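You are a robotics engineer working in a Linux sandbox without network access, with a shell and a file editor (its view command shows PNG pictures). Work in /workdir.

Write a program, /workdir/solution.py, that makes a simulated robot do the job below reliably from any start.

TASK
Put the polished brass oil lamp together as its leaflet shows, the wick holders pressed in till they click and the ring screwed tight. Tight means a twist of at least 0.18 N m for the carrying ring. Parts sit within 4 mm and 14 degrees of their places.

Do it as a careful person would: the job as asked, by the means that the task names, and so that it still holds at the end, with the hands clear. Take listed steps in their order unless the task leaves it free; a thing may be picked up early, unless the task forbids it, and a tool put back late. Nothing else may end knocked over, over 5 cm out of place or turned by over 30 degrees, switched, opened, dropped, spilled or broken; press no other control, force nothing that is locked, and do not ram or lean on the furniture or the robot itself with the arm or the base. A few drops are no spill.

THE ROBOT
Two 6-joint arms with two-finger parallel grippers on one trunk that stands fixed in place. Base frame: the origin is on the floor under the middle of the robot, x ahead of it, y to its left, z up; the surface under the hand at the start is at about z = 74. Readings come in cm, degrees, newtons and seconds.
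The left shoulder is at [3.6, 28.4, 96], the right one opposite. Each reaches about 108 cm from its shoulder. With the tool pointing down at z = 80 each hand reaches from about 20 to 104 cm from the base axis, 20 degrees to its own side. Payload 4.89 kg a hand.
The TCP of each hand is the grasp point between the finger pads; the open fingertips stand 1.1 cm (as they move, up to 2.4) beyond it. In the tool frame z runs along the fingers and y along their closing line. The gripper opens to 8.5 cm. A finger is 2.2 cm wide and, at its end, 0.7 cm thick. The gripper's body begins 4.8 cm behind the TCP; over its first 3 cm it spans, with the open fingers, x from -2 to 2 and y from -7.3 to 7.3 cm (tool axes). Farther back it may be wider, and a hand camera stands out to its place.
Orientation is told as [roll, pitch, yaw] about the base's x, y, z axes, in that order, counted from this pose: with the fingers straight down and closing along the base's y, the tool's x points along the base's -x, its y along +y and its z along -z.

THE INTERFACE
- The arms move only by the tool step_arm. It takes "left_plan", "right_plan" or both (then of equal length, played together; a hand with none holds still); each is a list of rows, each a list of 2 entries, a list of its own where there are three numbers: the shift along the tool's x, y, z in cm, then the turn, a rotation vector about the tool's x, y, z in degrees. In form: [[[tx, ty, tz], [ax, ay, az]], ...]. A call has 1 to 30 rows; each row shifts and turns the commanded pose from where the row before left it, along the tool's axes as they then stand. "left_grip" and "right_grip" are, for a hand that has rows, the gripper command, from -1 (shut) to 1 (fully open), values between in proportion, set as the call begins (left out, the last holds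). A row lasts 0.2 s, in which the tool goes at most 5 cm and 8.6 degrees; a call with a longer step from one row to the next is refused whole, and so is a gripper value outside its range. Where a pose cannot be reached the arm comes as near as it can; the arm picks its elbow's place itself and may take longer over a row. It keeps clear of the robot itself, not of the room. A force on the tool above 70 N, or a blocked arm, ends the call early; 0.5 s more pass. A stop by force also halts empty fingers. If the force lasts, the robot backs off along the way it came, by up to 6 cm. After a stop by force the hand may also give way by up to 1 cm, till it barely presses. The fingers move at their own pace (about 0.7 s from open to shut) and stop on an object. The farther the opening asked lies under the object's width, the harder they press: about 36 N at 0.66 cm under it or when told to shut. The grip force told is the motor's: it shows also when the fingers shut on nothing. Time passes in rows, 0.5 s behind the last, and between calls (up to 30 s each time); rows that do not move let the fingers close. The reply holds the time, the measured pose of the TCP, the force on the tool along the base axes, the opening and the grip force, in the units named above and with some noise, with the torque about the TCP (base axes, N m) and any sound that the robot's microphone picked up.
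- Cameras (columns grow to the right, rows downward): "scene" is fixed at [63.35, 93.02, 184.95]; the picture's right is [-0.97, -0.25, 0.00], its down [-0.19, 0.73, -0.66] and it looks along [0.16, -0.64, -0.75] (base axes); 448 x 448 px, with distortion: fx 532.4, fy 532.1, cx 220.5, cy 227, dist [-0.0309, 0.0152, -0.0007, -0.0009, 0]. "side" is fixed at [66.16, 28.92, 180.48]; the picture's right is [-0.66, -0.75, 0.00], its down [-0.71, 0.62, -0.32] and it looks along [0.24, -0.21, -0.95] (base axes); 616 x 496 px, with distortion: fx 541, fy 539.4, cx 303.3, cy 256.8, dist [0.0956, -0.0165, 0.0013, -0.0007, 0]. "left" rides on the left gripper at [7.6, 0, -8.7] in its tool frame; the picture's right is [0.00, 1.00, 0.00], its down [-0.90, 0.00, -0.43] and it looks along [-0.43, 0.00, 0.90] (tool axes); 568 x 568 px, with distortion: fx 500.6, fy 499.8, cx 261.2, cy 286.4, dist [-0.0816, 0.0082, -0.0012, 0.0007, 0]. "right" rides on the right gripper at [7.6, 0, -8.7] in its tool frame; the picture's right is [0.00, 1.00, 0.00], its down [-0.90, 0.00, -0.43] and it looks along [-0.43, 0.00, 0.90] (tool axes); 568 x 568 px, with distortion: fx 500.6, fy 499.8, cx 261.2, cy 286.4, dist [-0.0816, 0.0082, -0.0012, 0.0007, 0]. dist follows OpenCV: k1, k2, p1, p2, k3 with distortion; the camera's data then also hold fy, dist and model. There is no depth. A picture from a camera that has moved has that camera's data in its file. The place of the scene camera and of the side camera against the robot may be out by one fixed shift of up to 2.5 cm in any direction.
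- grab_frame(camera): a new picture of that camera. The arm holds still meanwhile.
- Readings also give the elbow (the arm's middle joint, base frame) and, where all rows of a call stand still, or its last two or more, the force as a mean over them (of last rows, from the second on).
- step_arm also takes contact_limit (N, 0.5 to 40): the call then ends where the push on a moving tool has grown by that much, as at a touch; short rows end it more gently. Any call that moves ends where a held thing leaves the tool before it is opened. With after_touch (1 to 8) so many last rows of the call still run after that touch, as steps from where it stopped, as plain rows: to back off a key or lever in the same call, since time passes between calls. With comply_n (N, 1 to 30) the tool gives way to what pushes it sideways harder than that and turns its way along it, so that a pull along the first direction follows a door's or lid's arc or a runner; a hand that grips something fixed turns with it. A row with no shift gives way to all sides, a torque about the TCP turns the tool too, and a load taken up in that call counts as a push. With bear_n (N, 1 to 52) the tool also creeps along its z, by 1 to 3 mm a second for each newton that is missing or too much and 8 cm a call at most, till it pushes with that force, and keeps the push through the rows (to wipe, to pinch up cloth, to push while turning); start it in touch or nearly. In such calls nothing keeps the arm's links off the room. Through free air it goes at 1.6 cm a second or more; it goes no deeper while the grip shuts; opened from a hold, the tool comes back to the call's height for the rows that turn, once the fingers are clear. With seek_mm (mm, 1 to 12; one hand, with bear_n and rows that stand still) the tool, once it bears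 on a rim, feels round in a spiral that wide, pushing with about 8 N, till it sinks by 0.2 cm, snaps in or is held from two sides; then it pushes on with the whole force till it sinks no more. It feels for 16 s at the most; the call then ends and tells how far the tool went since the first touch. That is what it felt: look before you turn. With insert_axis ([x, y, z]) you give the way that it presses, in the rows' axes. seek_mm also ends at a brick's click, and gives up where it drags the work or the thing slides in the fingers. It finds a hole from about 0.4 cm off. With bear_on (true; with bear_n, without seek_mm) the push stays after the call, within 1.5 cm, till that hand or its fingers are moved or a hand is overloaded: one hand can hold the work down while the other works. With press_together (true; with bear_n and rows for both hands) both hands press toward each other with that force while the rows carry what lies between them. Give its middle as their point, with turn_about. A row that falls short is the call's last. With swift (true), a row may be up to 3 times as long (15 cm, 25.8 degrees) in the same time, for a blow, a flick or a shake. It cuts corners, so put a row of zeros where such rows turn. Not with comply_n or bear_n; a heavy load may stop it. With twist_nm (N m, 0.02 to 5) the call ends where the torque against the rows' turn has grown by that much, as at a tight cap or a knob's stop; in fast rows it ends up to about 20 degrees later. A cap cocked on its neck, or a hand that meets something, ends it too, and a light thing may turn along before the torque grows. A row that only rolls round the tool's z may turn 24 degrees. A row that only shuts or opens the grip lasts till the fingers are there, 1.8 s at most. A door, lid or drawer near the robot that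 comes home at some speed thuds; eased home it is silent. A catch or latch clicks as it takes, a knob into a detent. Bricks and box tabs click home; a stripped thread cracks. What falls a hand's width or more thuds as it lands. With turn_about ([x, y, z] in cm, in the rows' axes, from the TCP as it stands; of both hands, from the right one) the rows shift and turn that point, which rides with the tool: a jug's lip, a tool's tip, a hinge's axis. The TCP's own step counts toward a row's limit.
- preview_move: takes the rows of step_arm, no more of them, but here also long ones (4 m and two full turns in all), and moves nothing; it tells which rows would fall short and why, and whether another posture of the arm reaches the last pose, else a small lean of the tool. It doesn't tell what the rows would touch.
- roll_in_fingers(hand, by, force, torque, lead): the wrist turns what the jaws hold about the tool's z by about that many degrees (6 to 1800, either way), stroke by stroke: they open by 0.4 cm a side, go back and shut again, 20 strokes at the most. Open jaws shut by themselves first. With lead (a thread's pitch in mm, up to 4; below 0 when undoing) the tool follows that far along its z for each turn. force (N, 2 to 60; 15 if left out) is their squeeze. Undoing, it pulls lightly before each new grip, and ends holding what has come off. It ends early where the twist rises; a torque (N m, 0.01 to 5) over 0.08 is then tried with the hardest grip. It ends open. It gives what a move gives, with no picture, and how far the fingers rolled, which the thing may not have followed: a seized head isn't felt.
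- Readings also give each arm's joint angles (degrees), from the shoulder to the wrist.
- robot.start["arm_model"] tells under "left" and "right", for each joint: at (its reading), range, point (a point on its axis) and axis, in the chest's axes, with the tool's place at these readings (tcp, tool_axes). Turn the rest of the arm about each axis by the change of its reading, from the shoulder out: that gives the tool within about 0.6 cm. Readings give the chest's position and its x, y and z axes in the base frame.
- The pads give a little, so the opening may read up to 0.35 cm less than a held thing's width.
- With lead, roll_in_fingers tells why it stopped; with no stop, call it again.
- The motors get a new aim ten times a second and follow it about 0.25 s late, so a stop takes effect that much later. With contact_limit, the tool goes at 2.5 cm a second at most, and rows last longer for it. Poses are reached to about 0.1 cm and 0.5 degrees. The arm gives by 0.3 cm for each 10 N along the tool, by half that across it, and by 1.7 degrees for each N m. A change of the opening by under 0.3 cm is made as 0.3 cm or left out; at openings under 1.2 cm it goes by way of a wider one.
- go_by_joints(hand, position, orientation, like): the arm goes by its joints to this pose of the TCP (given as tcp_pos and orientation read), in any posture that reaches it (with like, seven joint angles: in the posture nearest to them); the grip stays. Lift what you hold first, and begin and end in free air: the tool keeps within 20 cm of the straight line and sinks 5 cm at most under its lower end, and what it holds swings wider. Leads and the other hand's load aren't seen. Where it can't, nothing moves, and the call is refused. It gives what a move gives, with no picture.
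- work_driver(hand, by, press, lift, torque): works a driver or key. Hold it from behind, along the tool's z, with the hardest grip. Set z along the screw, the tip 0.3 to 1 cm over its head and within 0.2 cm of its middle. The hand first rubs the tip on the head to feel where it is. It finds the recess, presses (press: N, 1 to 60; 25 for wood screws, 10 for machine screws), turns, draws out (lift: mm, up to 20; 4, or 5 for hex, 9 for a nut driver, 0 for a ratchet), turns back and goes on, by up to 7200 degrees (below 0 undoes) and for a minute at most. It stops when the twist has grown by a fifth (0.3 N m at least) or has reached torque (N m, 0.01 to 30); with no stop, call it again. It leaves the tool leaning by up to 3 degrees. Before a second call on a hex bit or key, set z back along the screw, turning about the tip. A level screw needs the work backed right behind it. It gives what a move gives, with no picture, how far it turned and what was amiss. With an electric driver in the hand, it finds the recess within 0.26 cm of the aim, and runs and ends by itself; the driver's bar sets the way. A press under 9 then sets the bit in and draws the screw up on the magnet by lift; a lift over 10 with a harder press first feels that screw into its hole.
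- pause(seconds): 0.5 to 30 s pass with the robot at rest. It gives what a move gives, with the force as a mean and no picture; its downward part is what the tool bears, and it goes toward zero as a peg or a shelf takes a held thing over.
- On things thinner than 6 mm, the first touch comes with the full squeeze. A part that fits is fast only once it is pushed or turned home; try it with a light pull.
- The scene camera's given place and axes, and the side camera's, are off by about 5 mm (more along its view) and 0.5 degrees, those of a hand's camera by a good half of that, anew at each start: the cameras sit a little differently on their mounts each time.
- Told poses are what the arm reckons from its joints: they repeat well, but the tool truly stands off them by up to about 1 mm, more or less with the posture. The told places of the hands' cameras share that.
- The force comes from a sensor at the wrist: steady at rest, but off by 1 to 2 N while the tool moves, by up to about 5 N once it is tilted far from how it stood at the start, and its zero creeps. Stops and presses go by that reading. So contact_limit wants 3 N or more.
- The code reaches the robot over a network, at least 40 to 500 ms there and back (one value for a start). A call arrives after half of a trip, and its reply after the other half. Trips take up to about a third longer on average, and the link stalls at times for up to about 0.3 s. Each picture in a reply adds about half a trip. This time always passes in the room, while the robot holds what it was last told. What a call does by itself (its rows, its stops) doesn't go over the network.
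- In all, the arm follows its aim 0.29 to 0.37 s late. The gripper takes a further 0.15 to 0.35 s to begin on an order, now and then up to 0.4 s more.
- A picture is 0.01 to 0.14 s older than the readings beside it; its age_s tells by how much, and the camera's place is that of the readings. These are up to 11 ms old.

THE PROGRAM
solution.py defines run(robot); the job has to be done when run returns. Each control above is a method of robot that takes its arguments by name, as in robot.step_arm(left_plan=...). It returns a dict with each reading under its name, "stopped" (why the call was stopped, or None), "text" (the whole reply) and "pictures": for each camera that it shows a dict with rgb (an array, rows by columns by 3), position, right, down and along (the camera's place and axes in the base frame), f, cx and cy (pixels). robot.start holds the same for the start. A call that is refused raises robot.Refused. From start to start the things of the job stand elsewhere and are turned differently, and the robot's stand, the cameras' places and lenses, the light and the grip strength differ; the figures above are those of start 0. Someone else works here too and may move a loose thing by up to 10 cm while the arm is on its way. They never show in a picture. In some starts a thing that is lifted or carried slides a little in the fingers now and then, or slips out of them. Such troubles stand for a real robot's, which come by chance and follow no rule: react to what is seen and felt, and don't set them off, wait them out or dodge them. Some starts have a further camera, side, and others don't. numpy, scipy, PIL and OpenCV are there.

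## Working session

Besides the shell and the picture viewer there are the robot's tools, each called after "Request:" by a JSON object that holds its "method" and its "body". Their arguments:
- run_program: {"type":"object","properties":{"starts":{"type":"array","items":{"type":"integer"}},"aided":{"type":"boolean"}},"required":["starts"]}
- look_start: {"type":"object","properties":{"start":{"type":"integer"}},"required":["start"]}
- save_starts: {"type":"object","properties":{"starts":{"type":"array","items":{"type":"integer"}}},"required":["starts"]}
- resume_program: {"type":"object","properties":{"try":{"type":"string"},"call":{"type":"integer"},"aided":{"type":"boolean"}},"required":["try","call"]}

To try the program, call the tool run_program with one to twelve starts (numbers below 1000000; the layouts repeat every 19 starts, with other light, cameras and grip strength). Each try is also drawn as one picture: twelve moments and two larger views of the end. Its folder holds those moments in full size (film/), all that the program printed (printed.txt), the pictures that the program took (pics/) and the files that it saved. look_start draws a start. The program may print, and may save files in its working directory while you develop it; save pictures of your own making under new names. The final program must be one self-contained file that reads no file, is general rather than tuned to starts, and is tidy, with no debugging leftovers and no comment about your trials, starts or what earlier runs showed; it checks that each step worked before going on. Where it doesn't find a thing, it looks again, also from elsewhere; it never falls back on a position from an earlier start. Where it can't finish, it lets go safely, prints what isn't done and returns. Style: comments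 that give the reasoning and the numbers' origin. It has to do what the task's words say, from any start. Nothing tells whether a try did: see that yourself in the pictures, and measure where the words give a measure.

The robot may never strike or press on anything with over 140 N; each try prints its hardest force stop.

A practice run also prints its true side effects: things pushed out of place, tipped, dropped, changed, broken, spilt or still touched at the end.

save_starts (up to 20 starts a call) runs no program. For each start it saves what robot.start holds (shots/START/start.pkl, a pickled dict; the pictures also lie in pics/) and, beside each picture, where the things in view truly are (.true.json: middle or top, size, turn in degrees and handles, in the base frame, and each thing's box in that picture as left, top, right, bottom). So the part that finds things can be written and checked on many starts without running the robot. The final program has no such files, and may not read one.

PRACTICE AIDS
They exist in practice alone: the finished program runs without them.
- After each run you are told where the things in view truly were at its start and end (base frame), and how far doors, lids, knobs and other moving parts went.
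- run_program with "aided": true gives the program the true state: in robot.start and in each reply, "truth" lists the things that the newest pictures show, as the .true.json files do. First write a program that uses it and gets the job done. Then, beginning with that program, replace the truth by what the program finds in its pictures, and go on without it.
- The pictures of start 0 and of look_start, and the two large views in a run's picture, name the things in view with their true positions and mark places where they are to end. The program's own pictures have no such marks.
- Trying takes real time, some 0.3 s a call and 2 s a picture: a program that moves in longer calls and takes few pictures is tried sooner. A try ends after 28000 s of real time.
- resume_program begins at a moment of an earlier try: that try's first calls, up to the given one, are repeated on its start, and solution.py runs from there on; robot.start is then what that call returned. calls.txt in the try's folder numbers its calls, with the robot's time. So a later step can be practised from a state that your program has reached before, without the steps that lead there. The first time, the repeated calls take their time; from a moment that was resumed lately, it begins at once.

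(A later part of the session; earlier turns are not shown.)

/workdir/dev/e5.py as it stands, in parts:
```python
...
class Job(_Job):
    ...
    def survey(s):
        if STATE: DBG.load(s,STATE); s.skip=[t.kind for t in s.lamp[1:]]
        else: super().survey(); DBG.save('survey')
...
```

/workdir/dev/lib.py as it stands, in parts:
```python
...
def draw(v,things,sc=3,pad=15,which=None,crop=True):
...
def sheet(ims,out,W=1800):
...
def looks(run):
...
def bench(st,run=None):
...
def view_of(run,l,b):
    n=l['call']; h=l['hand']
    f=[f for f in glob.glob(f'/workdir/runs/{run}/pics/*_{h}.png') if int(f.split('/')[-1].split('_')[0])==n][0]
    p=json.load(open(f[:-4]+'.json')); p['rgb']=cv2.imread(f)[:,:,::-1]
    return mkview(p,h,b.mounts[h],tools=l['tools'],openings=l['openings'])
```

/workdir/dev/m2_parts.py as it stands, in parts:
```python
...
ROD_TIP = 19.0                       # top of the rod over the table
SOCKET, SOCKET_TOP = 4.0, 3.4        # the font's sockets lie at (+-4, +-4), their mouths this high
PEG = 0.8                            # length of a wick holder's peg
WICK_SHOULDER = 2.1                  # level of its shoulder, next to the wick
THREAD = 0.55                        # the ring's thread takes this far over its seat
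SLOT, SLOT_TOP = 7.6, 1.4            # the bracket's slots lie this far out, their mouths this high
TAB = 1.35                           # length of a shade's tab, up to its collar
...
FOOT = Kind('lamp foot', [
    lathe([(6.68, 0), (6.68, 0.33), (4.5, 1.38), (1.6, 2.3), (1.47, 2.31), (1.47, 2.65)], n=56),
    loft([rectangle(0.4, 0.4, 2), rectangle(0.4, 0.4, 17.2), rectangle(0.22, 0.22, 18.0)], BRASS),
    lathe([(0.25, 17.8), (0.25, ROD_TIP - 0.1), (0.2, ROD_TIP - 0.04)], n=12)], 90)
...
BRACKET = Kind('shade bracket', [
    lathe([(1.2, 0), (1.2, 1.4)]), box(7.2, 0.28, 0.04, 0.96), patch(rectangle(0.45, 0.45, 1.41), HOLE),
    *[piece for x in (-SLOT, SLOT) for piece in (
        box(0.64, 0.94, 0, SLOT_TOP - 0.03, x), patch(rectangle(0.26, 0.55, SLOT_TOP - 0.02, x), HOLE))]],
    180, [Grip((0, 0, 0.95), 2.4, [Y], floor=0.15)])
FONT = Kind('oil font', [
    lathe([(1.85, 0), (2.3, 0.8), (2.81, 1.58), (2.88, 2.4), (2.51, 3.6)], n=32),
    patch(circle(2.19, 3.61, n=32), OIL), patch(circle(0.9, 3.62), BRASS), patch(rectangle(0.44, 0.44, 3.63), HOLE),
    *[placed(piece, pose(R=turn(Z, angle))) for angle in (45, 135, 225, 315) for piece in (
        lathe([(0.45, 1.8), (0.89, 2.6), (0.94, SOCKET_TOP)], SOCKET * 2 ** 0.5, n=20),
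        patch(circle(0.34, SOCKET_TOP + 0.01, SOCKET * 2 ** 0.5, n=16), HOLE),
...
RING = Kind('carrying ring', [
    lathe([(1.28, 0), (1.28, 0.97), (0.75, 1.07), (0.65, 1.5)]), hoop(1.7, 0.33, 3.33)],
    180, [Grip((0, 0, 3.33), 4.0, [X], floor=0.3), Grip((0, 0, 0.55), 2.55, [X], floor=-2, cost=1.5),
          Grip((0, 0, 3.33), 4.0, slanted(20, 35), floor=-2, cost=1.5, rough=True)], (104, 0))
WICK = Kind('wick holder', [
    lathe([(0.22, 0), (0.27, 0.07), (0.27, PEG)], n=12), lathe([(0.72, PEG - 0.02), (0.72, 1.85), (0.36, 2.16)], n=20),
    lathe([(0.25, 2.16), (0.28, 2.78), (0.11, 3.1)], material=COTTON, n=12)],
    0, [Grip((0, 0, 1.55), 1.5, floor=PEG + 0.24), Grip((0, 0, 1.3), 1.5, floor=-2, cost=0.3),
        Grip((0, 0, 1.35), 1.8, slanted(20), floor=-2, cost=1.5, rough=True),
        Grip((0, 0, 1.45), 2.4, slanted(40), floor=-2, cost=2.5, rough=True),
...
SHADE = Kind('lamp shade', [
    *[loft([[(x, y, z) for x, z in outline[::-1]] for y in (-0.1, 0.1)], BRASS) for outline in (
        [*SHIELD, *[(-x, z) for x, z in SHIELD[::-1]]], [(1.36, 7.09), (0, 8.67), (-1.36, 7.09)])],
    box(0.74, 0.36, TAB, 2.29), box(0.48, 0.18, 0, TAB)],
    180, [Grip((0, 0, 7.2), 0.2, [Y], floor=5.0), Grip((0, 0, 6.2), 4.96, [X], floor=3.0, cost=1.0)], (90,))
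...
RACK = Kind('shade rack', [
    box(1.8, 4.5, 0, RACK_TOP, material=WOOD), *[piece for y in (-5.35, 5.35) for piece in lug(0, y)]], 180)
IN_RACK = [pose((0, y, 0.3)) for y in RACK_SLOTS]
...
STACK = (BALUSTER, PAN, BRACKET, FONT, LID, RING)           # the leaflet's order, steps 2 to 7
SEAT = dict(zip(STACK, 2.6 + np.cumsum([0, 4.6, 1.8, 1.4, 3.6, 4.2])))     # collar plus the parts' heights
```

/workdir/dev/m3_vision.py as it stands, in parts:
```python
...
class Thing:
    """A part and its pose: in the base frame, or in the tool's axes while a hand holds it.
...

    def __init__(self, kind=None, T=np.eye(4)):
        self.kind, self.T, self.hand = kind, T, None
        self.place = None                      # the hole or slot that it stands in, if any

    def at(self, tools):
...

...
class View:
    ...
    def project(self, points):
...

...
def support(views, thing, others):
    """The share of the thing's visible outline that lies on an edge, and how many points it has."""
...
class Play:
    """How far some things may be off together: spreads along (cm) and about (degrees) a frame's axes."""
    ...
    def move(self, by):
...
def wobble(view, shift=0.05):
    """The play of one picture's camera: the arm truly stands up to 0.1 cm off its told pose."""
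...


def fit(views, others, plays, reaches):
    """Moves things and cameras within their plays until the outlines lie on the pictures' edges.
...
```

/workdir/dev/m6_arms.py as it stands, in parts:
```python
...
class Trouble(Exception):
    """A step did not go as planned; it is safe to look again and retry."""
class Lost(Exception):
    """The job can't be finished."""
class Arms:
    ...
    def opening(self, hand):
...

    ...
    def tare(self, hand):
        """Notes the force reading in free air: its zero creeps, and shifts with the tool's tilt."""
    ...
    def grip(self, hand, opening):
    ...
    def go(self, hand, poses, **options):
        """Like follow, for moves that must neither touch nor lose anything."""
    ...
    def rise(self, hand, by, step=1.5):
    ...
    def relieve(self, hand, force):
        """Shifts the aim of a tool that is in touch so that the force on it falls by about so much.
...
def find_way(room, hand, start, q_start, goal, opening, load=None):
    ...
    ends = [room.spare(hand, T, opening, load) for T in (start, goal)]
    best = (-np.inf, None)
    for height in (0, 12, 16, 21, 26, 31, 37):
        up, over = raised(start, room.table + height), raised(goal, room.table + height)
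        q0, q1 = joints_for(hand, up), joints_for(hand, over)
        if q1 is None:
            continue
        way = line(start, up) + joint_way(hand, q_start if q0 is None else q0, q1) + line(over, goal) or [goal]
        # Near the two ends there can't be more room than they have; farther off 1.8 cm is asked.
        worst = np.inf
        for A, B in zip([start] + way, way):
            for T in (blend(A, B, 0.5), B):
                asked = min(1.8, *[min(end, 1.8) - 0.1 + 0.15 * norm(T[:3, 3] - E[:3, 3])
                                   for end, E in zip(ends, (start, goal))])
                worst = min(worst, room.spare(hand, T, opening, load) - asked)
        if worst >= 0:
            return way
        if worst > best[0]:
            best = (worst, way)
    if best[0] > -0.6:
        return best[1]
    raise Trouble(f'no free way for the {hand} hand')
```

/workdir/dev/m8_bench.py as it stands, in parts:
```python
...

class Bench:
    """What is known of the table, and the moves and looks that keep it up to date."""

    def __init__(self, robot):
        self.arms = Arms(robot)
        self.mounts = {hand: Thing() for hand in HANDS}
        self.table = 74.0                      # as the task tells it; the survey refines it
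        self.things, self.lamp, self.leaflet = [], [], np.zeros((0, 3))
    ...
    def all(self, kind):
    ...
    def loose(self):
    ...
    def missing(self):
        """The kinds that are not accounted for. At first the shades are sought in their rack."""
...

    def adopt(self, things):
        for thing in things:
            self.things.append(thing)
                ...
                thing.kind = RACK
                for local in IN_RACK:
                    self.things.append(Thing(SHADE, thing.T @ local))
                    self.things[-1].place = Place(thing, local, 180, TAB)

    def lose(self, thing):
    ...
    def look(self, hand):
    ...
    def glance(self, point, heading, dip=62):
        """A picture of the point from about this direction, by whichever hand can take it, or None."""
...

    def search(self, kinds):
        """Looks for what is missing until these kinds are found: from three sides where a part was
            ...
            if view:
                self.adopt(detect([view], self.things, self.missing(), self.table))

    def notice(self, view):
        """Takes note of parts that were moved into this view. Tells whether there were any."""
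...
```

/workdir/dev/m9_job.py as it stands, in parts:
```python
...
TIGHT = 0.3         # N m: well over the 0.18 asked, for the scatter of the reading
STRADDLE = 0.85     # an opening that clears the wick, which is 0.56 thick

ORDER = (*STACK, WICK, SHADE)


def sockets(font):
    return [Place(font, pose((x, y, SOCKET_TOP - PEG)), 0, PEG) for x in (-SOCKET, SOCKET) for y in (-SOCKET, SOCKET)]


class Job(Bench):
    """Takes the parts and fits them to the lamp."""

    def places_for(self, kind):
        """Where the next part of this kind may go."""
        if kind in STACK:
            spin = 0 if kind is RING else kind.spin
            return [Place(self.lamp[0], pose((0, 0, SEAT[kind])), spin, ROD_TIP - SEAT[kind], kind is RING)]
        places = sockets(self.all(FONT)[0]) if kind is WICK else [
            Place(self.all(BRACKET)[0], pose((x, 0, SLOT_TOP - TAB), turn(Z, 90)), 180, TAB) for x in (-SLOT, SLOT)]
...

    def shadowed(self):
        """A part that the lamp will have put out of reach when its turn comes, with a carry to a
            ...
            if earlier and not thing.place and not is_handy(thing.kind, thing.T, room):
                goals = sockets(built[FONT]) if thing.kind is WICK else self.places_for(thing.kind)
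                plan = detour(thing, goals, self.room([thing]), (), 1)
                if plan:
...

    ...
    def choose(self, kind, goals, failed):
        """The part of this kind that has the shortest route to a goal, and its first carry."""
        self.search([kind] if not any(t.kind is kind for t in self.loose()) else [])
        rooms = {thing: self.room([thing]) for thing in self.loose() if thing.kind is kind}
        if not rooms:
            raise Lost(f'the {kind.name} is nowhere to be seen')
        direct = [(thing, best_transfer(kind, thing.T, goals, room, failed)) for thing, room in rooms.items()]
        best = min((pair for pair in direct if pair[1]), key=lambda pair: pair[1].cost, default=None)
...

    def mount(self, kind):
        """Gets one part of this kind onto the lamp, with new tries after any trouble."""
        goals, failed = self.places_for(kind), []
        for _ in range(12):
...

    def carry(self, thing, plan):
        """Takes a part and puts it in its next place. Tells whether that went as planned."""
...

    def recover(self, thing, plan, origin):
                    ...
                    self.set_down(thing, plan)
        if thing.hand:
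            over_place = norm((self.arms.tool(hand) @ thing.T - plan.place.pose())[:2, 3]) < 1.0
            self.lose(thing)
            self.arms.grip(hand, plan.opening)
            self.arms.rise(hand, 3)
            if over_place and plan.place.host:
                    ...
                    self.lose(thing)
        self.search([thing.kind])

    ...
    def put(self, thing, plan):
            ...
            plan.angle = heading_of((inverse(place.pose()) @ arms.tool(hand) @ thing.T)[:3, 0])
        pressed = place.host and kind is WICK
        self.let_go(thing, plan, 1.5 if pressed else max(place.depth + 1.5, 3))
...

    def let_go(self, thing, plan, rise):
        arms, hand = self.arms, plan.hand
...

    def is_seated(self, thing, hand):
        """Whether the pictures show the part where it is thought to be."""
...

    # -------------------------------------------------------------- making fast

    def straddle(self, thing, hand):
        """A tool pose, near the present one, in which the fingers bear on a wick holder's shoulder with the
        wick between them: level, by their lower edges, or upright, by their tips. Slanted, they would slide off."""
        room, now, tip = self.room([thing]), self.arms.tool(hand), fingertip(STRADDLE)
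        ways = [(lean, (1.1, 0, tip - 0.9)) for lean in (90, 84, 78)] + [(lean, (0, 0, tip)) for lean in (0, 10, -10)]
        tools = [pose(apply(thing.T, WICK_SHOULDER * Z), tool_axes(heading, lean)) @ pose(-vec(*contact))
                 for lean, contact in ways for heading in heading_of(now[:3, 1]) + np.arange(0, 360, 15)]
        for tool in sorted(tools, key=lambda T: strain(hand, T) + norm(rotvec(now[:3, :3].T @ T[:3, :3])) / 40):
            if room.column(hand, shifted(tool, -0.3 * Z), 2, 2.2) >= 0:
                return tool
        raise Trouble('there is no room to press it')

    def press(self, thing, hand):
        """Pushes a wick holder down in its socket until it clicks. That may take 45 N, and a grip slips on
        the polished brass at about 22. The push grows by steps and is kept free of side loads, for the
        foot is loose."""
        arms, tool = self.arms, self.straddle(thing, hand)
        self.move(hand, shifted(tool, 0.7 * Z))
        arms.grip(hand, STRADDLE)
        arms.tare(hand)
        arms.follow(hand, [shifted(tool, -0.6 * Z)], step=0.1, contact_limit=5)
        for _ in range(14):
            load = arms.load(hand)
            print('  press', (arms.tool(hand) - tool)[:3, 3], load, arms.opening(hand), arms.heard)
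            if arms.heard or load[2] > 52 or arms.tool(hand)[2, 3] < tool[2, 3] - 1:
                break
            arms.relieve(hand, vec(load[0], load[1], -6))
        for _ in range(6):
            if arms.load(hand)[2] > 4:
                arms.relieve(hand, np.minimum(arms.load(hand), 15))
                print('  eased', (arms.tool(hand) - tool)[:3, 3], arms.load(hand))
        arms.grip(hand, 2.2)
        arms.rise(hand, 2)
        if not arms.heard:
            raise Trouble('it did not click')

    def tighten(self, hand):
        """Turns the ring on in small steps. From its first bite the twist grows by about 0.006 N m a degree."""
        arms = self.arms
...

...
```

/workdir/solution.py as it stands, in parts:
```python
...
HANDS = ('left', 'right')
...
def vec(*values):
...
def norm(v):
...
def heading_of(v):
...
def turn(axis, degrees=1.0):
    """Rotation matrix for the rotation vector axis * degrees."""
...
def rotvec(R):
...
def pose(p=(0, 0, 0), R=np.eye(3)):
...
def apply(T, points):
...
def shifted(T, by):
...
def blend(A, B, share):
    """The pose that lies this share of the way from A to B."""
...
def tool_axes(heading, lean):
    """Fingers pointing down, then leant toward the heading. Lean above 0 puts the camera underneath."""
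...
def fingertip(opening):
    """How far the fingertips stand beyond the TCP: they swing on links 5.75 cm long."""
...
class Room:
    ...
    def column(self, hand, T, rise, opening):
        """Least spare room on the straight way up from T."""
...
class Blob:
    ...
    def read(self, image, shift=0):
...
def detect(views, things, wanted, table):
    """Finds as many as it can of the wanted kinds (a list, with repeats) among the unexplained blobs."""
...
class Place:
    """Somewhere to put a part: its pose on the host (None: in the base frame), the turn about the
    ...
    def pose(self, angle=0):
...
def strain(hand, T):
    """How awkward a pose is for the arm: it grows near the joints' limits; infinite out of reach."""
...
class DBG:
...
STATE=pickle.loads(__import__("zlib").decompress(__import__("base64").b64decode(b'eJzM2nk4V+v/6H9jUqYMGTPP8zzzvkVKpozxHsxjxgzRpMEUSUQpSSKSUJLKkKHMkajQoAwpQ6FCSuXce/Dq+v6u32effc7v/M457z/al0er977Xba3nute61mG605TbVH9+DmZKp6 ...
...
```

```bash
cd /workdir/dev; cat > ed.py <<'E'
def sub(f,a,b):
    s=open(f).read(); assert s.count(a)==1,(f,a,s.count(a)); open(f,'w').write(s.replace(a,b))
def between(f,a,b,new):
    s=open(f).read(); assert s.count(a)==1,(f,a,s.count(a)); i=s.index(a); j=s.index(b,i) if b else len(s); open(f,'w').write(s[:i]+new+s[j:])
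E
python3 - <<'E'
exec(open('ed.py').read())
between('m6_arms.py',"        # Near the two ends there can't be more room","    raise Trouble(f'no free way",'''        # Near the two ends there can't be more room than they have; farther off 1.8 cm is wished for.
        marks = [T for A, B in zip([start] + way, way) for T in (blend(A, B, 0.5), B)]
        spare = vec(*[room.spare(hand, T, opening, load) for T in marks])
        wished = vec(*[min(1.8, *[end - 0.1 + 0.15 * norm(T[:3, 3] - E[:3, 3]) for end, E in zip(ends, (start, goal))])
                       for T in marks])
        if np.all(spare >= wished):
            return way
        if np.all(spare >= np.minimum(wished - 0.6, 0.3)):
            best = max(best, ((spare - wished).min(), way), key=lambda pair: pair[0])
    if best[1]:
        return best[1]
''')
sub('m2_parts.py',"WICK_SHOULDER = 2.1                  # level of its shoulder, next to the wick","WICK_SHOULDER = 2.16                 # level of its shoulder, on which the wick stands")
# bench: places and nooks
sub('m8_bench.py',"""class Bench:""","""def sockets(font):
    return [Place(font, pose((x, y, SOCKET_TOP - PEG)), 0, PEG) for x in (-SOCKET, SOCKET) for y in (-SOCKET, SOCKET)]


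class Bench:""")
sub('m8_bench.py',"""    def adopt(self, things):""","""    def free_places(self, kind, hosts):
        \"\"\"The places for this kind on these things that no part takes up.\"\"\"
        places = []
        for host in hosts:
            if host.kind is FOOT and kind in STACK[len(self.lamp) - 1:len(self.lamp)]:
                spin = 0 if kind is RING else kind.spin
                places += [Place(host, pose((0, 0, SEAT[kind])), spin, ROD_TIP - SEAT[kind], kind is RING)]
            elif host.kind is FONT and kind is WICK:
                places += sockets(host)
            elif host.kind is BRACKET and kind is SHADE:
                places += [Place(host, pose((x, 0, SLOT_TOP - TAB), turn(Z, 90)), 180, TAB) for x in (-SLOT, SLOT)]
            elif host.kind is RACK and kind is SHADE:
                places += [Place(host, local, 180, TAB) for local in IN_RACK]
        return [p for p in places if all(t.hand or norm(t.T[:3, 3] - p.pose()[:3, 3]) > 1 for t in self.all(kind))]

    def adopt(self, things):""")
sub('m8_bench.py',"""                for local in IN_RACK:
                    self.things.append(Thing(SHADE, thing.T @ local))
                    self.things[-1].place = Place(thing, local, 180, TAB)
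""","""                self.things += [Thing(SHADE, place.pose(), place) for place in self.free_places(SHADE, [thing])]
""")
sub('m3_vision.py',"""    def __init__(self, kind=None, T=np.eye(4)):
        self.kind, self.T, self.hand = kind, T, None
        self.place = None                      # the hole or slot that it stands in, if any
""","""    def __init__(self, kind=None, T=np.eye(4), place=None):
        self.kind, self.T, self.hand = kind, T, None
        self.place = place                     # the rod, socket or slot that holds it, if any
""")
sub('m8_bench.py',"""    def search(self, kinds):""","""    def is_seated(self, thing, view):
        \"\"\"Whether the picture shows the part in its place, within 0.35 cm.\"\"\"
        host = thing.place.host
        copy = Thing(thing.kind, thing.T)
        others = [t for t in self.things if t is not thing] + [copy]
        # The camera takes the blame for what the host seems to be off.
        fit([view], others, [wobble(view, 0.15)] + [Play(self.lamp if host in self.lamp else [host], np.eye(4), 0, 0)], (6, 3))
        fit([view], others, [Play([copy], thing.T, (0.04, 0.04, 0.2), (1.5, 1.5, 3 * bool(thing.kind.spin)))], (6, 3, 2))
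        share, count = support([view], copy, others)
        print('  seated', thing.kind.name, (copy.T - thing.T)[:3, 3], round(share, 2), count)
        return share > 0.55 and count >= 20 and norm((copy.T - thing.T)[:3, 3]) < 0.35

    def search_places(self, view):
        \"\"\"A part that slipped may have dropped into its place on the lamp, or back into the rack.\"\"\"
        for kind in set(self.missing()):
            for place in self.free_places(kind, self.lamp + self.all(RACK)):
                things = [Thing(kind, place.pose(angle), place) for angle in range(0, 180 if kind is RING else 1, 10)]
                thing = max(things, key=lambda t: support([view], t, self.things)[0])
                if kind in self.missing() and self.is_seated(thing, view):
                    self.things.append(thing)

    def search(self, kinds):""")
sub('m8_bench.py',"""                self.adopt(detect([view], self.things, self.missing(), self.table))

    def notice""","""                self.search_places(view)
                self.adopt(detect([view], self.things, self.missing(), self.table))

    def notice""")
# job
between('m9_job.py',"STRADDLE = 0.85","    def shadowed",'''ORDER = (*STACK, WICK, SHADE)


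class Job(Bench):
    """Takes the parts and fits them to the lamp."""

    def __init__(self, robot):
        super().__init__(robot)
        self.fast = []                         # the wick holders that have clicked, and the ring once it is tight

    def goals(self, kind):
        """Where the next part of this kind is to go. The far sockets come first: a hand reaches them over the near ones."""
        places = self.free_places(kind, self.lamp)
        return [max(places, key=lambda place: place.pose()[0, 3])] if kind is WICK else places

''')
sub('m9_job.py',"""                goals = sockets(built[FONT]) if thing.kind is WICK else self.places_for(thing.kind)
""","""                goals = sockets(built[FONT]) if thing.kind is WICK else [on_rod(self.lamp[0], thing.kind)]
""")
sub('m8_bench.py',"""                spin = 0 if kind is RING else kind.spin
                places += [Place(host, pose((0, 0, SEAT[kind])), spin, ROD_TIP - SEAT[kind], kind is RING)]
""","""                places += [on_rod(host, kind)]
""")
sub('m8_bench.py',"""def sockets(font):""","""def on_rod(foot, kind):
    return Place(foot, pose((0, 0, SEAT[kind])), 0 if kind is RING else kind.spin, ROD_TIP - SEAT[kind], kind is RING)


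def sockets(font):""")
sub('m9_job.py',"""        self.search([kind] if not any(t.kind is kind for t in self.loose()) else [])
        rooms = {thing: self.room([thing]) for thing in self.loose() if thing.kind is kind}
        if not rooms:
            raise Lost(f'the {kind.name} is nowhere to be seen')
""","""        rooms = {thing: self.room([thing]) for thing in self.loose() if thing.kind is kind}
""")
between('m9_job.py',"        goals, failed = self.places_for(kind), []","    def carry",'''        failed = []
        for _ in range(16):
            if not any(t.kind is kind for t in self.loose()):
                self.search([kind])
            things = [t for t in self.loose() if t.kind is kind]
            if not things:
                raise Lost(f'the {kind.name} is nowhere to be seen')
            thing = next((t for t in things if t.place and t.place.host in self.lamp), None)
            if not thing or (kind is RING and thing not in self.fast):
                thing, plan = self.choose(kind, [on_rod(self.lamp[0], kind)] if kind is RING else self.goals(kind), failed)
                if not self.carry(thing, plan):
                    failed.append(plan)
            elif self.finish(thing):
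                self.lamp.append(thing)
                return
        raise Lost(f'the {kind.name} would not go on')

    def finish(self, thing):
        """Presses a wick holder home, and makes sure by sight that the part sits in its place."""
        hand = min(HANDS, key=lambda h: norm(self.arms.tool(h)[:3, 3] - thing.middle))
        try:
            if thing.kind is WICK and thing not in self.fast:
                self.press(thing, hand)
        except Trouble as trouble:
            print(f'{thing.kind.name}: {trouble}')
        for heading in (None, -60, 60, 0):
            view = self.look(hand) if heading is None else self.glance(thing.middle, heading, 30)
            if view and self.is_seated(thing, view):
                return thing.kind is not WICK or thing in self.fast
        print(f'{thing.kind.name}: it is not seen in its place')
        self.lose(thing)
        return False

''')
between('m9_job.py',"        if thing.hand:\n            over_place","        self.search([thing.kind])",'''        if thing.hand:
            self.lose(thing)
            self.arms.grip(hand, plan.opening)
            self.arms.rise(hand, 3)
''')
between('m9_job.py',"        pressed = place.host and kind is WICK","    def let_go",'''            self.fast.append(thing)
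        self.let_go(thing, plan, 1.5 if kind is WICK and place.host else max(place.depth + 1.5, 3))
        thing.T, thing.place = place.pose(plan.angle), place if place.host else None
        if kind is WICK and arms.heard:
            self.fast.append(thing)

''')
between('m9_job.py',"    def is_seated(self, thing, hand):","    def tighten",'''    # -------------------------------------------------------------- making fast

    def straddle(self, thing, hand):
        """A tool pose, near the present one, in which the fingers bear on a wick holder's shoulder with the
        wick between them: level, by their lower edges, or upright, by their tips. Slanted, they would slide off."""
        room, now, tip = self.room([thing]), self.arms.tool(hand), fingertip(0.5)
        ways = [(lean, (1.1, 0, tip - 0.9)) for lean in (90, 84, 78)] + [(lean, (0, 0, tip)) for lean in (0, 10, -10)]
        tools = [pose(apply(thing.T, WICK_SHOULDER * Z), tool_axes(heading, lean)) @ pose(-vec(*contact))
                 for lean, contact in ways for heading in heading_of(now[:3, 1]) + np.arange(0, 360, 15)]
        for tool in sorted(tools, key=lambda T: strain(hand, T) + norm(rotvec(now[:3, :3].T @ T[:3, :3])) / 40):
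            if room.column(hand, shifted(tool, -0.3 * Z), 2, 2.4) >= 0:
                return tool
        raise Trouble('there is no room to press it')

    def press(self, thing, hand):
        """Pushes a wick holder down in its socket until it clicks. That may take 45 N, and a grip slips on
        the polished brass at about 22. The fingers are shut, or the sloping shoulder would wedge them apart.
        The push grows by steps and is kept free of side loads, for the foot is loose."""
        arms, tool = self.arms, self.straddle(thing, hand)
        # Before the click it stands 0.2 higher.
        self.move(hand, shifted(tool, 0.9 * Z), 2.4)
        arms.go(hand, [shifted(tool, 0.35 * Z)], step=0.3)
        arms.tare(hand)
        arms.heard = ''
        arms.grip(hand, 0)
        for _ in range(16):
            load = arms.load(hand)
            print('  press', (arms.tool(hand) - tool)[:3, 3], load, arms.opening(hand), arms.heard)
            if arms.heard or load[2] > 52 or arms.tool(hand)[2, 3] < tool[2, 3] - 0.8:
                break
            arms.relieve(hand, vec(load[0], load[1], -6))
        # The push is let off only so far that no step can turn into a pull.
        for _ in range(8):
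            load = arms.load(hand)
            if load[2] > 7:
                arms.relieve(hand, vec(load[0], load[1], min(0.5 * load[2], 12)))
                print('  eased', (arms.tool(hand) - tool)[:3, 3], arms.load(hand))
        arms.grip(hand, 2.4)
        arms.rise(hand, 2.5)
        if not arms.heard:
            raise Trouble('it did not click')
        self.fast.append(thing)

''')
sub('lib.py',"""    n=l['call']; h=l['hand']
    f=[f for f in glob.glob(f'/workdir/runs/{run}/pics/*_{h}.png') if int(f.split('/')[-1].split('_')[0])==n][0]
""","""    h=l['hand']; k=[x['call'] for x in looks(run)].index(l['call'])
    fs=sorted([f for f in glob.glob(f'/workdir/runs/{run}/pics/*.png') if f.endswith(('left.png','right.png'))],key=lambda f:int(f.split('/')[-1].split('_')[0]))
    f=fs[len(fs)-len(looks(run))+k]
""")
sub('e5.py',"if STATE: DBG.load(s,STATE); s.skip=[t.kind for t in s.lamp[1:]]","if STATE and s.arms.reply['time']>1: DBG.load(s,STATE); s.skip=[t.kind for t in s.lamp[1:]]")
E
grep -n "places_for" *.py; ./mk.sh e5.py ../runs/011_start3/state_328.pkl; python3 -m pyflakes ../solution.py 2>&1 | head
```

```text
t_plan.py:33:            out.append('(unseen)'); t=Thing(k,j.places_for(k)[0].pose()); j.things.append(t); j.lamp.append(t); continue
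t_plan.py:34:        goals=j.places_for(k); o=k.name[-4:]+':'
python3.13: No module named pyflakes
```

Request:
{"method": "resume_program", "body": {"try": "011_start3", "call": 328, "aided": true}}

```text
start 3: the program ran to its end; ended at 1128 s after 243 calls; force stops 0; side effects: none; picture: runs/013_start3/film.png
truly, at the start (base frame, cm): baluster middle [74.9, 33.6, 76.3], turned 36.0 degrees; drip pan middle [92.0, 32.1, 74.9], turned -119.0 degrees; shade bracket middle [62.2, 42.2, 74.7], turned -103.0 degrees; oil font middle [90.4, -13.7, 75.8], turned 15.0 degrees; font lid middle [68.8, 11.0, 76.1], turned 116.0 degrees; lamp shade middle [85.0, -24.2, 78.6], turned -90.0 degrees; lamp shade middle [85.0, -29.8, 78.6], turned -90.0 degrees; wick holder middle [81.0, -15.3, 74.7], turned -15.0 degrees; wick holder middle [75.0, -7.4, 74.7], turned 98.0 degrees; wick holder middle [64.5, -25.0, 74.7], turned 88.0 degrees; wick holder middle [71.6, -4.4, 74.7], turned 91.0 degrees; carrying ring middle [61.0, 21.1, 74.9], turned 68.0 degrees; lamp foot middle [81.0, 10.0, 83.5], turned -90.0 degrees
truly, at the end (base frame, cm): baluster middle [81.1, 10.0, 78.9], turned -111.0 degrees; drip pan middle [81.0, 10.0, 82.1], turned -136.0 degrees; shade bracket middle [81.0, 10.1, 83.7], turned -92.0 degrees; oil font middle [81.0, 10.0, 86.2], turned -2.0 degrees; font lid middle [81.0, 10.0, 90.1], turned 114.0 degrees; lamp shade middle [80.8, 2.5, 87.4], turned -92.0 degrees; lamp shade middle [81.2, 17.6, 87.4], turned -91.0 degrees; wick holder middle [84.9, 5.9, 88.5], turned -130.0 degrees; wick holder middle [77.1, 14.2, 88.5], turned -169.0 degrees; wick holder middle [76.9, 6.2, 88.5], turned -121.0 degrees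; wick holder middle [85.1, 13.9, 88.5], turned 121.0 degrees; carrying ring middle [81.1, 10.0, 94.9], turned 40.0 degrees
377 wick holder: it would not go in
427 wick holder: stopped in row 5 (right hand): the held thing left the tool; the commanded pose is now the measured one
569 all on, t = 1117.6
```

```bash
cd /workdir; grep -E '^#' runs/013_start3/log.txt | grep -vE 'settled|down|held' | sed 's/array//g' | cut -c1-130 | head -150
```

```text
#   CARRY wick holder left grip 0 h91 l-8 > h-47 l82 2.5 [71.59 -4.36 74.77] [85.13 13.94 87.1 ]
#   seen wick holder [-0.04  0.05  0.  ] 0.99 80
#   lined [ 0.01 -0.03 -0.03] [ 0.04  0.24 -0.6 ] [([-0. ,  1.2, -0. ,  0.2, -0.1,  0. ]), ([ 0.4,  0.4,  0.2, -0.1,  0.1,  0.2])]
#   lowered [ 0.03 -0.04  0.78] [-1.4  1.5 -1.4]
#   lined [-0.02  0.    0.01] [0.16 0.12 0.17] [([ 0. ,  0.6,  0.1, -0. , -0.1,  0. ]), ([ 0.5,  0.5,  0.3, -0.1,  0.1,  0. ])] [(
#   lowered [-0.01 -0.01  0.71] [-1.4  2.4 -2.1]
#   lowered [-0.    0.03  0.7 ] [-0.9  1.2 -2. ]
#   lowered [0.   0.09 0.71] [-0.7  2.  -2.3]
#   lowered [-0.04 -0.03  0.8 ] [-0.9  1.4 -1.8]
#   lowered [0.02 0.01 0.8 ] [-0.6  1.4 -2. ]
#   lowered [-0.02 -0.05  0.79] [-1.3  1.6 -1.3]
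#   lowered [-0.05  0.03  0.72] [-1.5  1.4 -2.5]
# wick holder: it would not go in
#   lined [-0.07  0.01 -0.01] [ 0.29  0.   -0.44] [([-0.1, -1.9, -0.2, -0.6,  0.1,  0. ])] [([ 0.87, 99.  ])]
#   lowered [0.02 0.02 0.07] [ 0.   0.2 -0.2]
#   CARRY wick holder left grip 0 h91 l-8 > h-47 l82 3.2 [71.59 -4.36 74.77] [85.16 13.95 87.06]
#   seen wick holder [-0.06  0.04  0.  ] 1.0 80
#   lined [-0.04 -0.03 -0.02] [0.08 0.13 0.05] [([-0. ,  1.1,  0.3,  0. , -0.1,  0. ]), ([ 0.4,  0.5,  0.3, -0.2,  0.1,  0. ])] [(
#   lowered [-0.04  0.04  0.14] [-1.1  1.7 -1.6]
#   press [-0.01 -0.03  0.35] [ 0.01 -0.25 -0.35] 0.55 
#   press [-0.01 -0.04  0.31] [-1.29 -0.57  3.89] 0.55 
#   press [-0.04 -0.01  0.29] [-0.33 -0.34 10.68] 0.55 
#   press [-0.07 -0.01  0.26] [ 0.58 -0.28 14.76] 0.55 
#   press [-0.02 -0.02  0.11] [-0.84 -0.82 16.34] 0.55 
#   press [-0.07 -0.04  0.07] [ 0.59 -0.55 22.45] 0.55 
#   press [-0.05 -0.04 -0.04] [-0.61 -1.26 24.86] 0.55 heard: snap
#   eased [-0.04 -0.05 -0.03] [-1.47 -0.78 14.14]
#   eased [-0.04 -0.05 -0.02] [ 0.83 -0.44  6.72]
#   seated wick holder [-0.01  0.    0.02] 0.66 83
#   == state wick holder at call 420
#   CARRY wick holder right grip 0 h-15 l-12 > h58 l78 2.2 [ 81.06 -15.3   74.77] [84.86  5.96 87.06]
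#   seen wick holder [0.03 0.05 0.  ] 1.0 81
#   seated wick holder [0. 0. 0.] 0.0 0
#   seated wick holder [0. 0. 0.] 0.0 0
#   seated wick holder [0. 0. 0.] 0.0 0
#   CARRY wick holder right grip 0 h-14 l-12 > h58 l78 2.9 [ 82.09 -15.63  74.77] [84.86  5.96 87.06]
#   seen wick holder [0.06 0.06 0.  ] 1.0 80
#   lined [-0.07 -0.09  0.05] [ 0.1  -0.07  0.54] [([ 0.1,  0. , -1. ,  0. ,  0.1,  0. ]), ([-1. , -0.4, -0.7,  0.1, -0.3,  0.3])]
#   lowered [-0.   -0.02  0.17] [ 1.6 -1.1  1. ]
#   press [0.   0.01 0.36] [-0.02 -0.19  0.49] 0.55 
#   press [ 0.05 -0.    0.33] [-0.8  -0.57  5.44] 0.55 
#   press [ 0.03 -0.01  0.32] [-0.13 -0.09  9.42] 0.55 
#   press [ 0.02 -0.02  0.3 ] [ 0.03 -0.02 14.55] 0.55 
#   press [-0.01 -0.04  0.22] [-0.04  0.   16.88] 0.55 
#   press [ 0.   -0.04  0.12] [ 0.76 -0.02 20.48] 0.55 heard: snap
#   eased [ 0.01 -0.03  0.13] [-2.32 -1.19 12.66]
#   eased [ 0.01 -0.03  0.13] [ 0.04 -0.29  7.  ]
#   seated wick holder [ 0.   -0.01  0.05] 0.65 84
#   == state wick holder at call 463
#   CARRY wick holder right grip 0 h98 l-8 > h13 l82 2.1 [75.   -7.42 74.77] [77.  14.1 87. ]
#   seen wick holder [-0.05  0.1   0.  ] 0.95 81
#   lined [ 0.03  0.14 -0.  ] [ 0.12 -0.28 -0.79] [([-0.6, -0.8, -0.4, -0.2,  0.1,  0. ]), ([-1.6, -0.8, -1.3,  0.5, -0.3,  0.3])]
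#   lowered [0.01 0.02 0.17] [ 0.5 -1.5  1.7]
#   press [0.03 0.04 0.35] [-0.19 -0.06  0.63] 0.55 
#   press [0.02 0.04 0.33] [-0.13 -0.15  4.1 ] 0.55 
#   press [-0.01  0.03  0.31] [ 0.05 -0.14  9.99] 0.55 
#   press [-0.02  0.03  0.27] [-0.09 -0.31 13.67] 0.55 
#   press [ 0.02 -0.01  0.18] [ 1.49 -0.22 17.15] 0.55 heard: snap
#   eased [ 0.03 -0.    0.19] [-1.37 -1.64 10.99]
#   eased [ 0.03 -0.    0.2 ] [ 0.45 -0.09  7.02]
#   eased [ 0.04 -0.    0.2 ] [ 0.2  -0.13  3.13]
#   seated wick holder [-0.01 -0.    0.06] 0.72 87
#   == state wick holder at call 496
#   CARRY wick holder right grip 0 h89 l-8 > h58 l82 2.6 [ 64.52 -25.06  74.77] [76.66  6.18 86.96]
#   seen wick holder [-0.01  0.11  0.  ] 0.99 82
#   lined [ 0.17 -0.07  0.1 ] [-0.35  0.27  0.7 ] [([-0.3,  0.6, -0.5, -0. , -0.2,  0. ]), ([-1.1, -0.6, -1.5,  0.3, -0.3, -0.1])]
#   lowered [ 0.   -0.02  0.18] [0.9 0.2 1.8]
#   press [ 0.05 -0.01  0.31] [0.07 0.33 0.31] 0.55 
#   press [ 0.04 -0.02  0.3 ] [0.11 0.26 4.72] 0.55 
#   press [ 0.02 -0.02  0.28] [ 0.32  0.43 11.51] 0.55 
#   press [0.02 0.   0.27] [ 0.1  -0.13 16.03] 0.55 
#   press [0.05 0.   0.23] [-0.66  0.1  21.3 ] 0.55 
#   press [0.04 0.02 0.11] [ 1.71  1.22 24.16] 0.55 heard: snap
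#   eased [0.06 0.03 0.12] [ 0.91  0.71 14.2 ]
#   eased [0.07 0.04 0.13] [-2.12 -2.68  7.51]
#   eased [0.07 0.04 0.13] [0.11 0.24 3.04]
#   seated wick holder [-0.03  0.01  0.05] 0.7 64
#   == state wick holder at call 529
#   CARRY lamp shade right grip 0 h0 l24 > h-1 l24 1.0 [ 85.01 -29.89  78.69] [81.07 17.57 83.03]
#   seen lamp shade [-0.05  0.05  0.  ] 0.94 156
#   lined [0.02 0.1  0.13] [-0.21  0.01  0.14] [([ 0.7,  0.1, -0.5,  0.4, -0. ,  0. ]), ([-0.4, -0.3, -0.6,  0.3, -0.1,  0.1])] [(
#   lowered [-0.01  0.02  0.05] [ 0.1 -0.7  1.4]
#   seated lamp shade [ 0.   -0.01  0.04] 0.92 87
#   == state lamp shade at call 550
#   CARRY lamp shade right grip 0 h0 l32 > h-1 l32 1.1 [ 85.01 -24.29  78.69] [80.83  2.47 83.1 ]
#   seen lamp shade [-0.04  0.07  0.  ] 0.95 156
#   lined [-0.12  0.02  0.08] [-0.07  0.2  -0.41] [([-0.2,  0. , -0.5,  0.1, -0.1, -0.1]), ([-0.6, -0.4, -0.9, -0.1, -0.4, -0. ])]
#   lowered [-0.04  0.03  0.05] [-0.3 -0.8  1.1]
#   seated lamp shade [0.   0.01 0.07] 0.81 141
#   == state lamp shade at call 569
# all on, t = 1117.6
```

```bash
cd /workdir/dev; sed -n '/CARRY wick/,/would not go in/p' ../runs/013_start3/log.txt | grep -E 'picture|TOUCH|settled|lowered' | cut -c1-150 | head -36; cat > t1.py <<'E'
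exec(open('lib.py').read())
run='013_start3'
L=looks(run); print([(l['call'],l['hand']) for l in L[:14]])
ims=[]
for k,kb in ((2,4),(3,4),(4,6),(5,6)):
    b=bench(L[kb]); v=view_of(run,L[k],b)
    w=[t for t in b.things if t.hand]; 
    if not w: continue
    w=w[0]; c=v.project(apply(w.at(v.tools),vec(0,0,0)[None]))[0]
    sc=5; im=draw(v,b.things,sc=sc,which=[w]+b.all(FONT),crop=False)[::-1,::-1]
    x,y=(c*sc).astype(int); ims.append(im[max(y-300,0):y+300,max(x-220,0):x+220][::-1,::-1])
sheet(ims,'a')
E
python3 t1.py
```

```text
331 picture left
337 picture left HELD wick holder [-0.01  0.12  0.  ] tilt -0
342 picture right HELD wick holder [-0.01  0.13  0.08] tilt +0
343 picture left
#   settled [-0.04  0.02  1.4 ] [-1.2  1.7 -2.7]
345 693.9 L 19 {'contact_limit': 5} [83.84, 15.23, 90.35] h-47 l82 F [-1.4, 1.5, -1.4] [-0.16, -0.18, -0.05] 1.48 stopped in row 11 (left hand): TOUCH
#   lowered [ 0.03 -0.04  0.78] [-1.4  1.5 -1.4]
348 picture right HELD wick holder [-0.01  0.18  0.1 ] tilt +0
349 picture left
#   settled [-0.03  0.01  1.41] [-1.2  1.9 -2.4]
352 703.0 L 19 {'contact_limit': 5} [83.78, 15.26, 90.28] h-47 l81 F [-1.4, 2.4, -2.1] [-0.13, -0.19, -0.05] 1.48 stopped in row 12 (left hand): TOUCH
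#   lowered [-0.01 -0.01  0.71] [-1.4  2.4 -2.1]
#   settled [ 0.03 -0.03  1.41] [-0.9  2.  -2.7]
356 710.2 L 19 {'contact_limit': 5} [83.71, 15.43, 90.27] h-47 l82 F [-0.9, 1.2, -2.0] [-0.1, -0.15, -0.05] 1.48 stopped in row 12 (left hand): TOUCH 
#   lowered [-0.    0.03  0.7 ] [-0.9  1.2 -2. ]
#   settled [ 0.03 -0.01  1.39] [-1.2  2.1 -2.7]
361 718.9 L 18 {'contact_limit': 5} [83.64, 15.36, 90.28] h-47 l82 F [-0.7, 2.0, -2.3] [-0.11, -0.19, -0.05] 1.48 stopped in row 11 (left hand): TOUCH
#   lowered [0.   0.09 0.71] [-0.7  2.  -2.3]
#   settled [-0.   -0.04  1.43] [-1.   1.9 -2.6]
367 728.8 L 19 {'contact_limit': 5} [83.67, 15.11, 90.37] h-47 l81 F [-0.9, 1.4, -1.8] [-0.14, -0.2, -0.01] 1.48 stopped in row 10 (left hand): TOUCH 
#   lowered [-0.04 -0.03  0.8 ] [-0.9  1.4 -1.8]
#   settled [-0.    0.03  1.4 ] [-1.2  1.3 -2.2]
370 733.8 L 18 {'contact_limit': 5} [83.88, 15.15, 90.37] h-47 l82 F [-0.6, 1.4, -2.0] [-0.15, -0.2, -0.04] 1.48 stopped in row 10 (left hand): TOUCH 
#   lowered [0.02 0.01 0.8 ] [-0.6  1.4 -2. ]
#   settled [-0.02  0.04  1.42] [-1.2  1.9 -2.8]
373 739.0 L 19 {'contact_limit': 5} [83.92, 15.22, 90.36] h-47 l82 F [-1.3, 1.6, -1.3] [-0.13, -0.21, 0.01] 1.48 stopped in row 11 (left hand): TOUCH 
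#   lowered [-0.02 -0.05  0.79] [-1.3  1.6 -1.3]
#   settled [ 0.03 -0.02  1.46] [-1.2  1.6 -2.4]
376 744.5 L 19 {'contact_limit': 5} [83.81, 15.43, 90.29] h-47 l82 F [-1.5, 1.4, -2.5] [-0.16, -0.21, -0.05] 1.48 stopped in row 11 (left hand): TOUCH
#   lowered [-0.05  0.03  0.72] [-1.5  1.4 -2.5]
388 picture left
394 picture left HELD wick holder [-0.04  0.07  0.  ] tilt -0
399 picture right HELD wick holder [-0.04  0.11  0.04] tilt +0
400 picture left
#   settled [-0.02 -0.02  1.39] [-0.8  1.7 -2.8]
403 812.3 L 18 {'contact_limit': 5} [83.79, 15.27, 89.72] h-47 l82 F [-1.1, 1.7, -1.6] [-0.14, -0.22, -0.03] 1.48 stopped in row 17 (left hand): TOUCH
[(331, 'left'), (337, 'left'), (342, 'right'), (343, 'left'), (348, 'right'), (349, 'left'), (382, 'left'), (388, 'left'), (394, 'left'), (399, 'right'), (400, 'left'), (420, 'left'), (422, 'right'), (431, 'right')]
```

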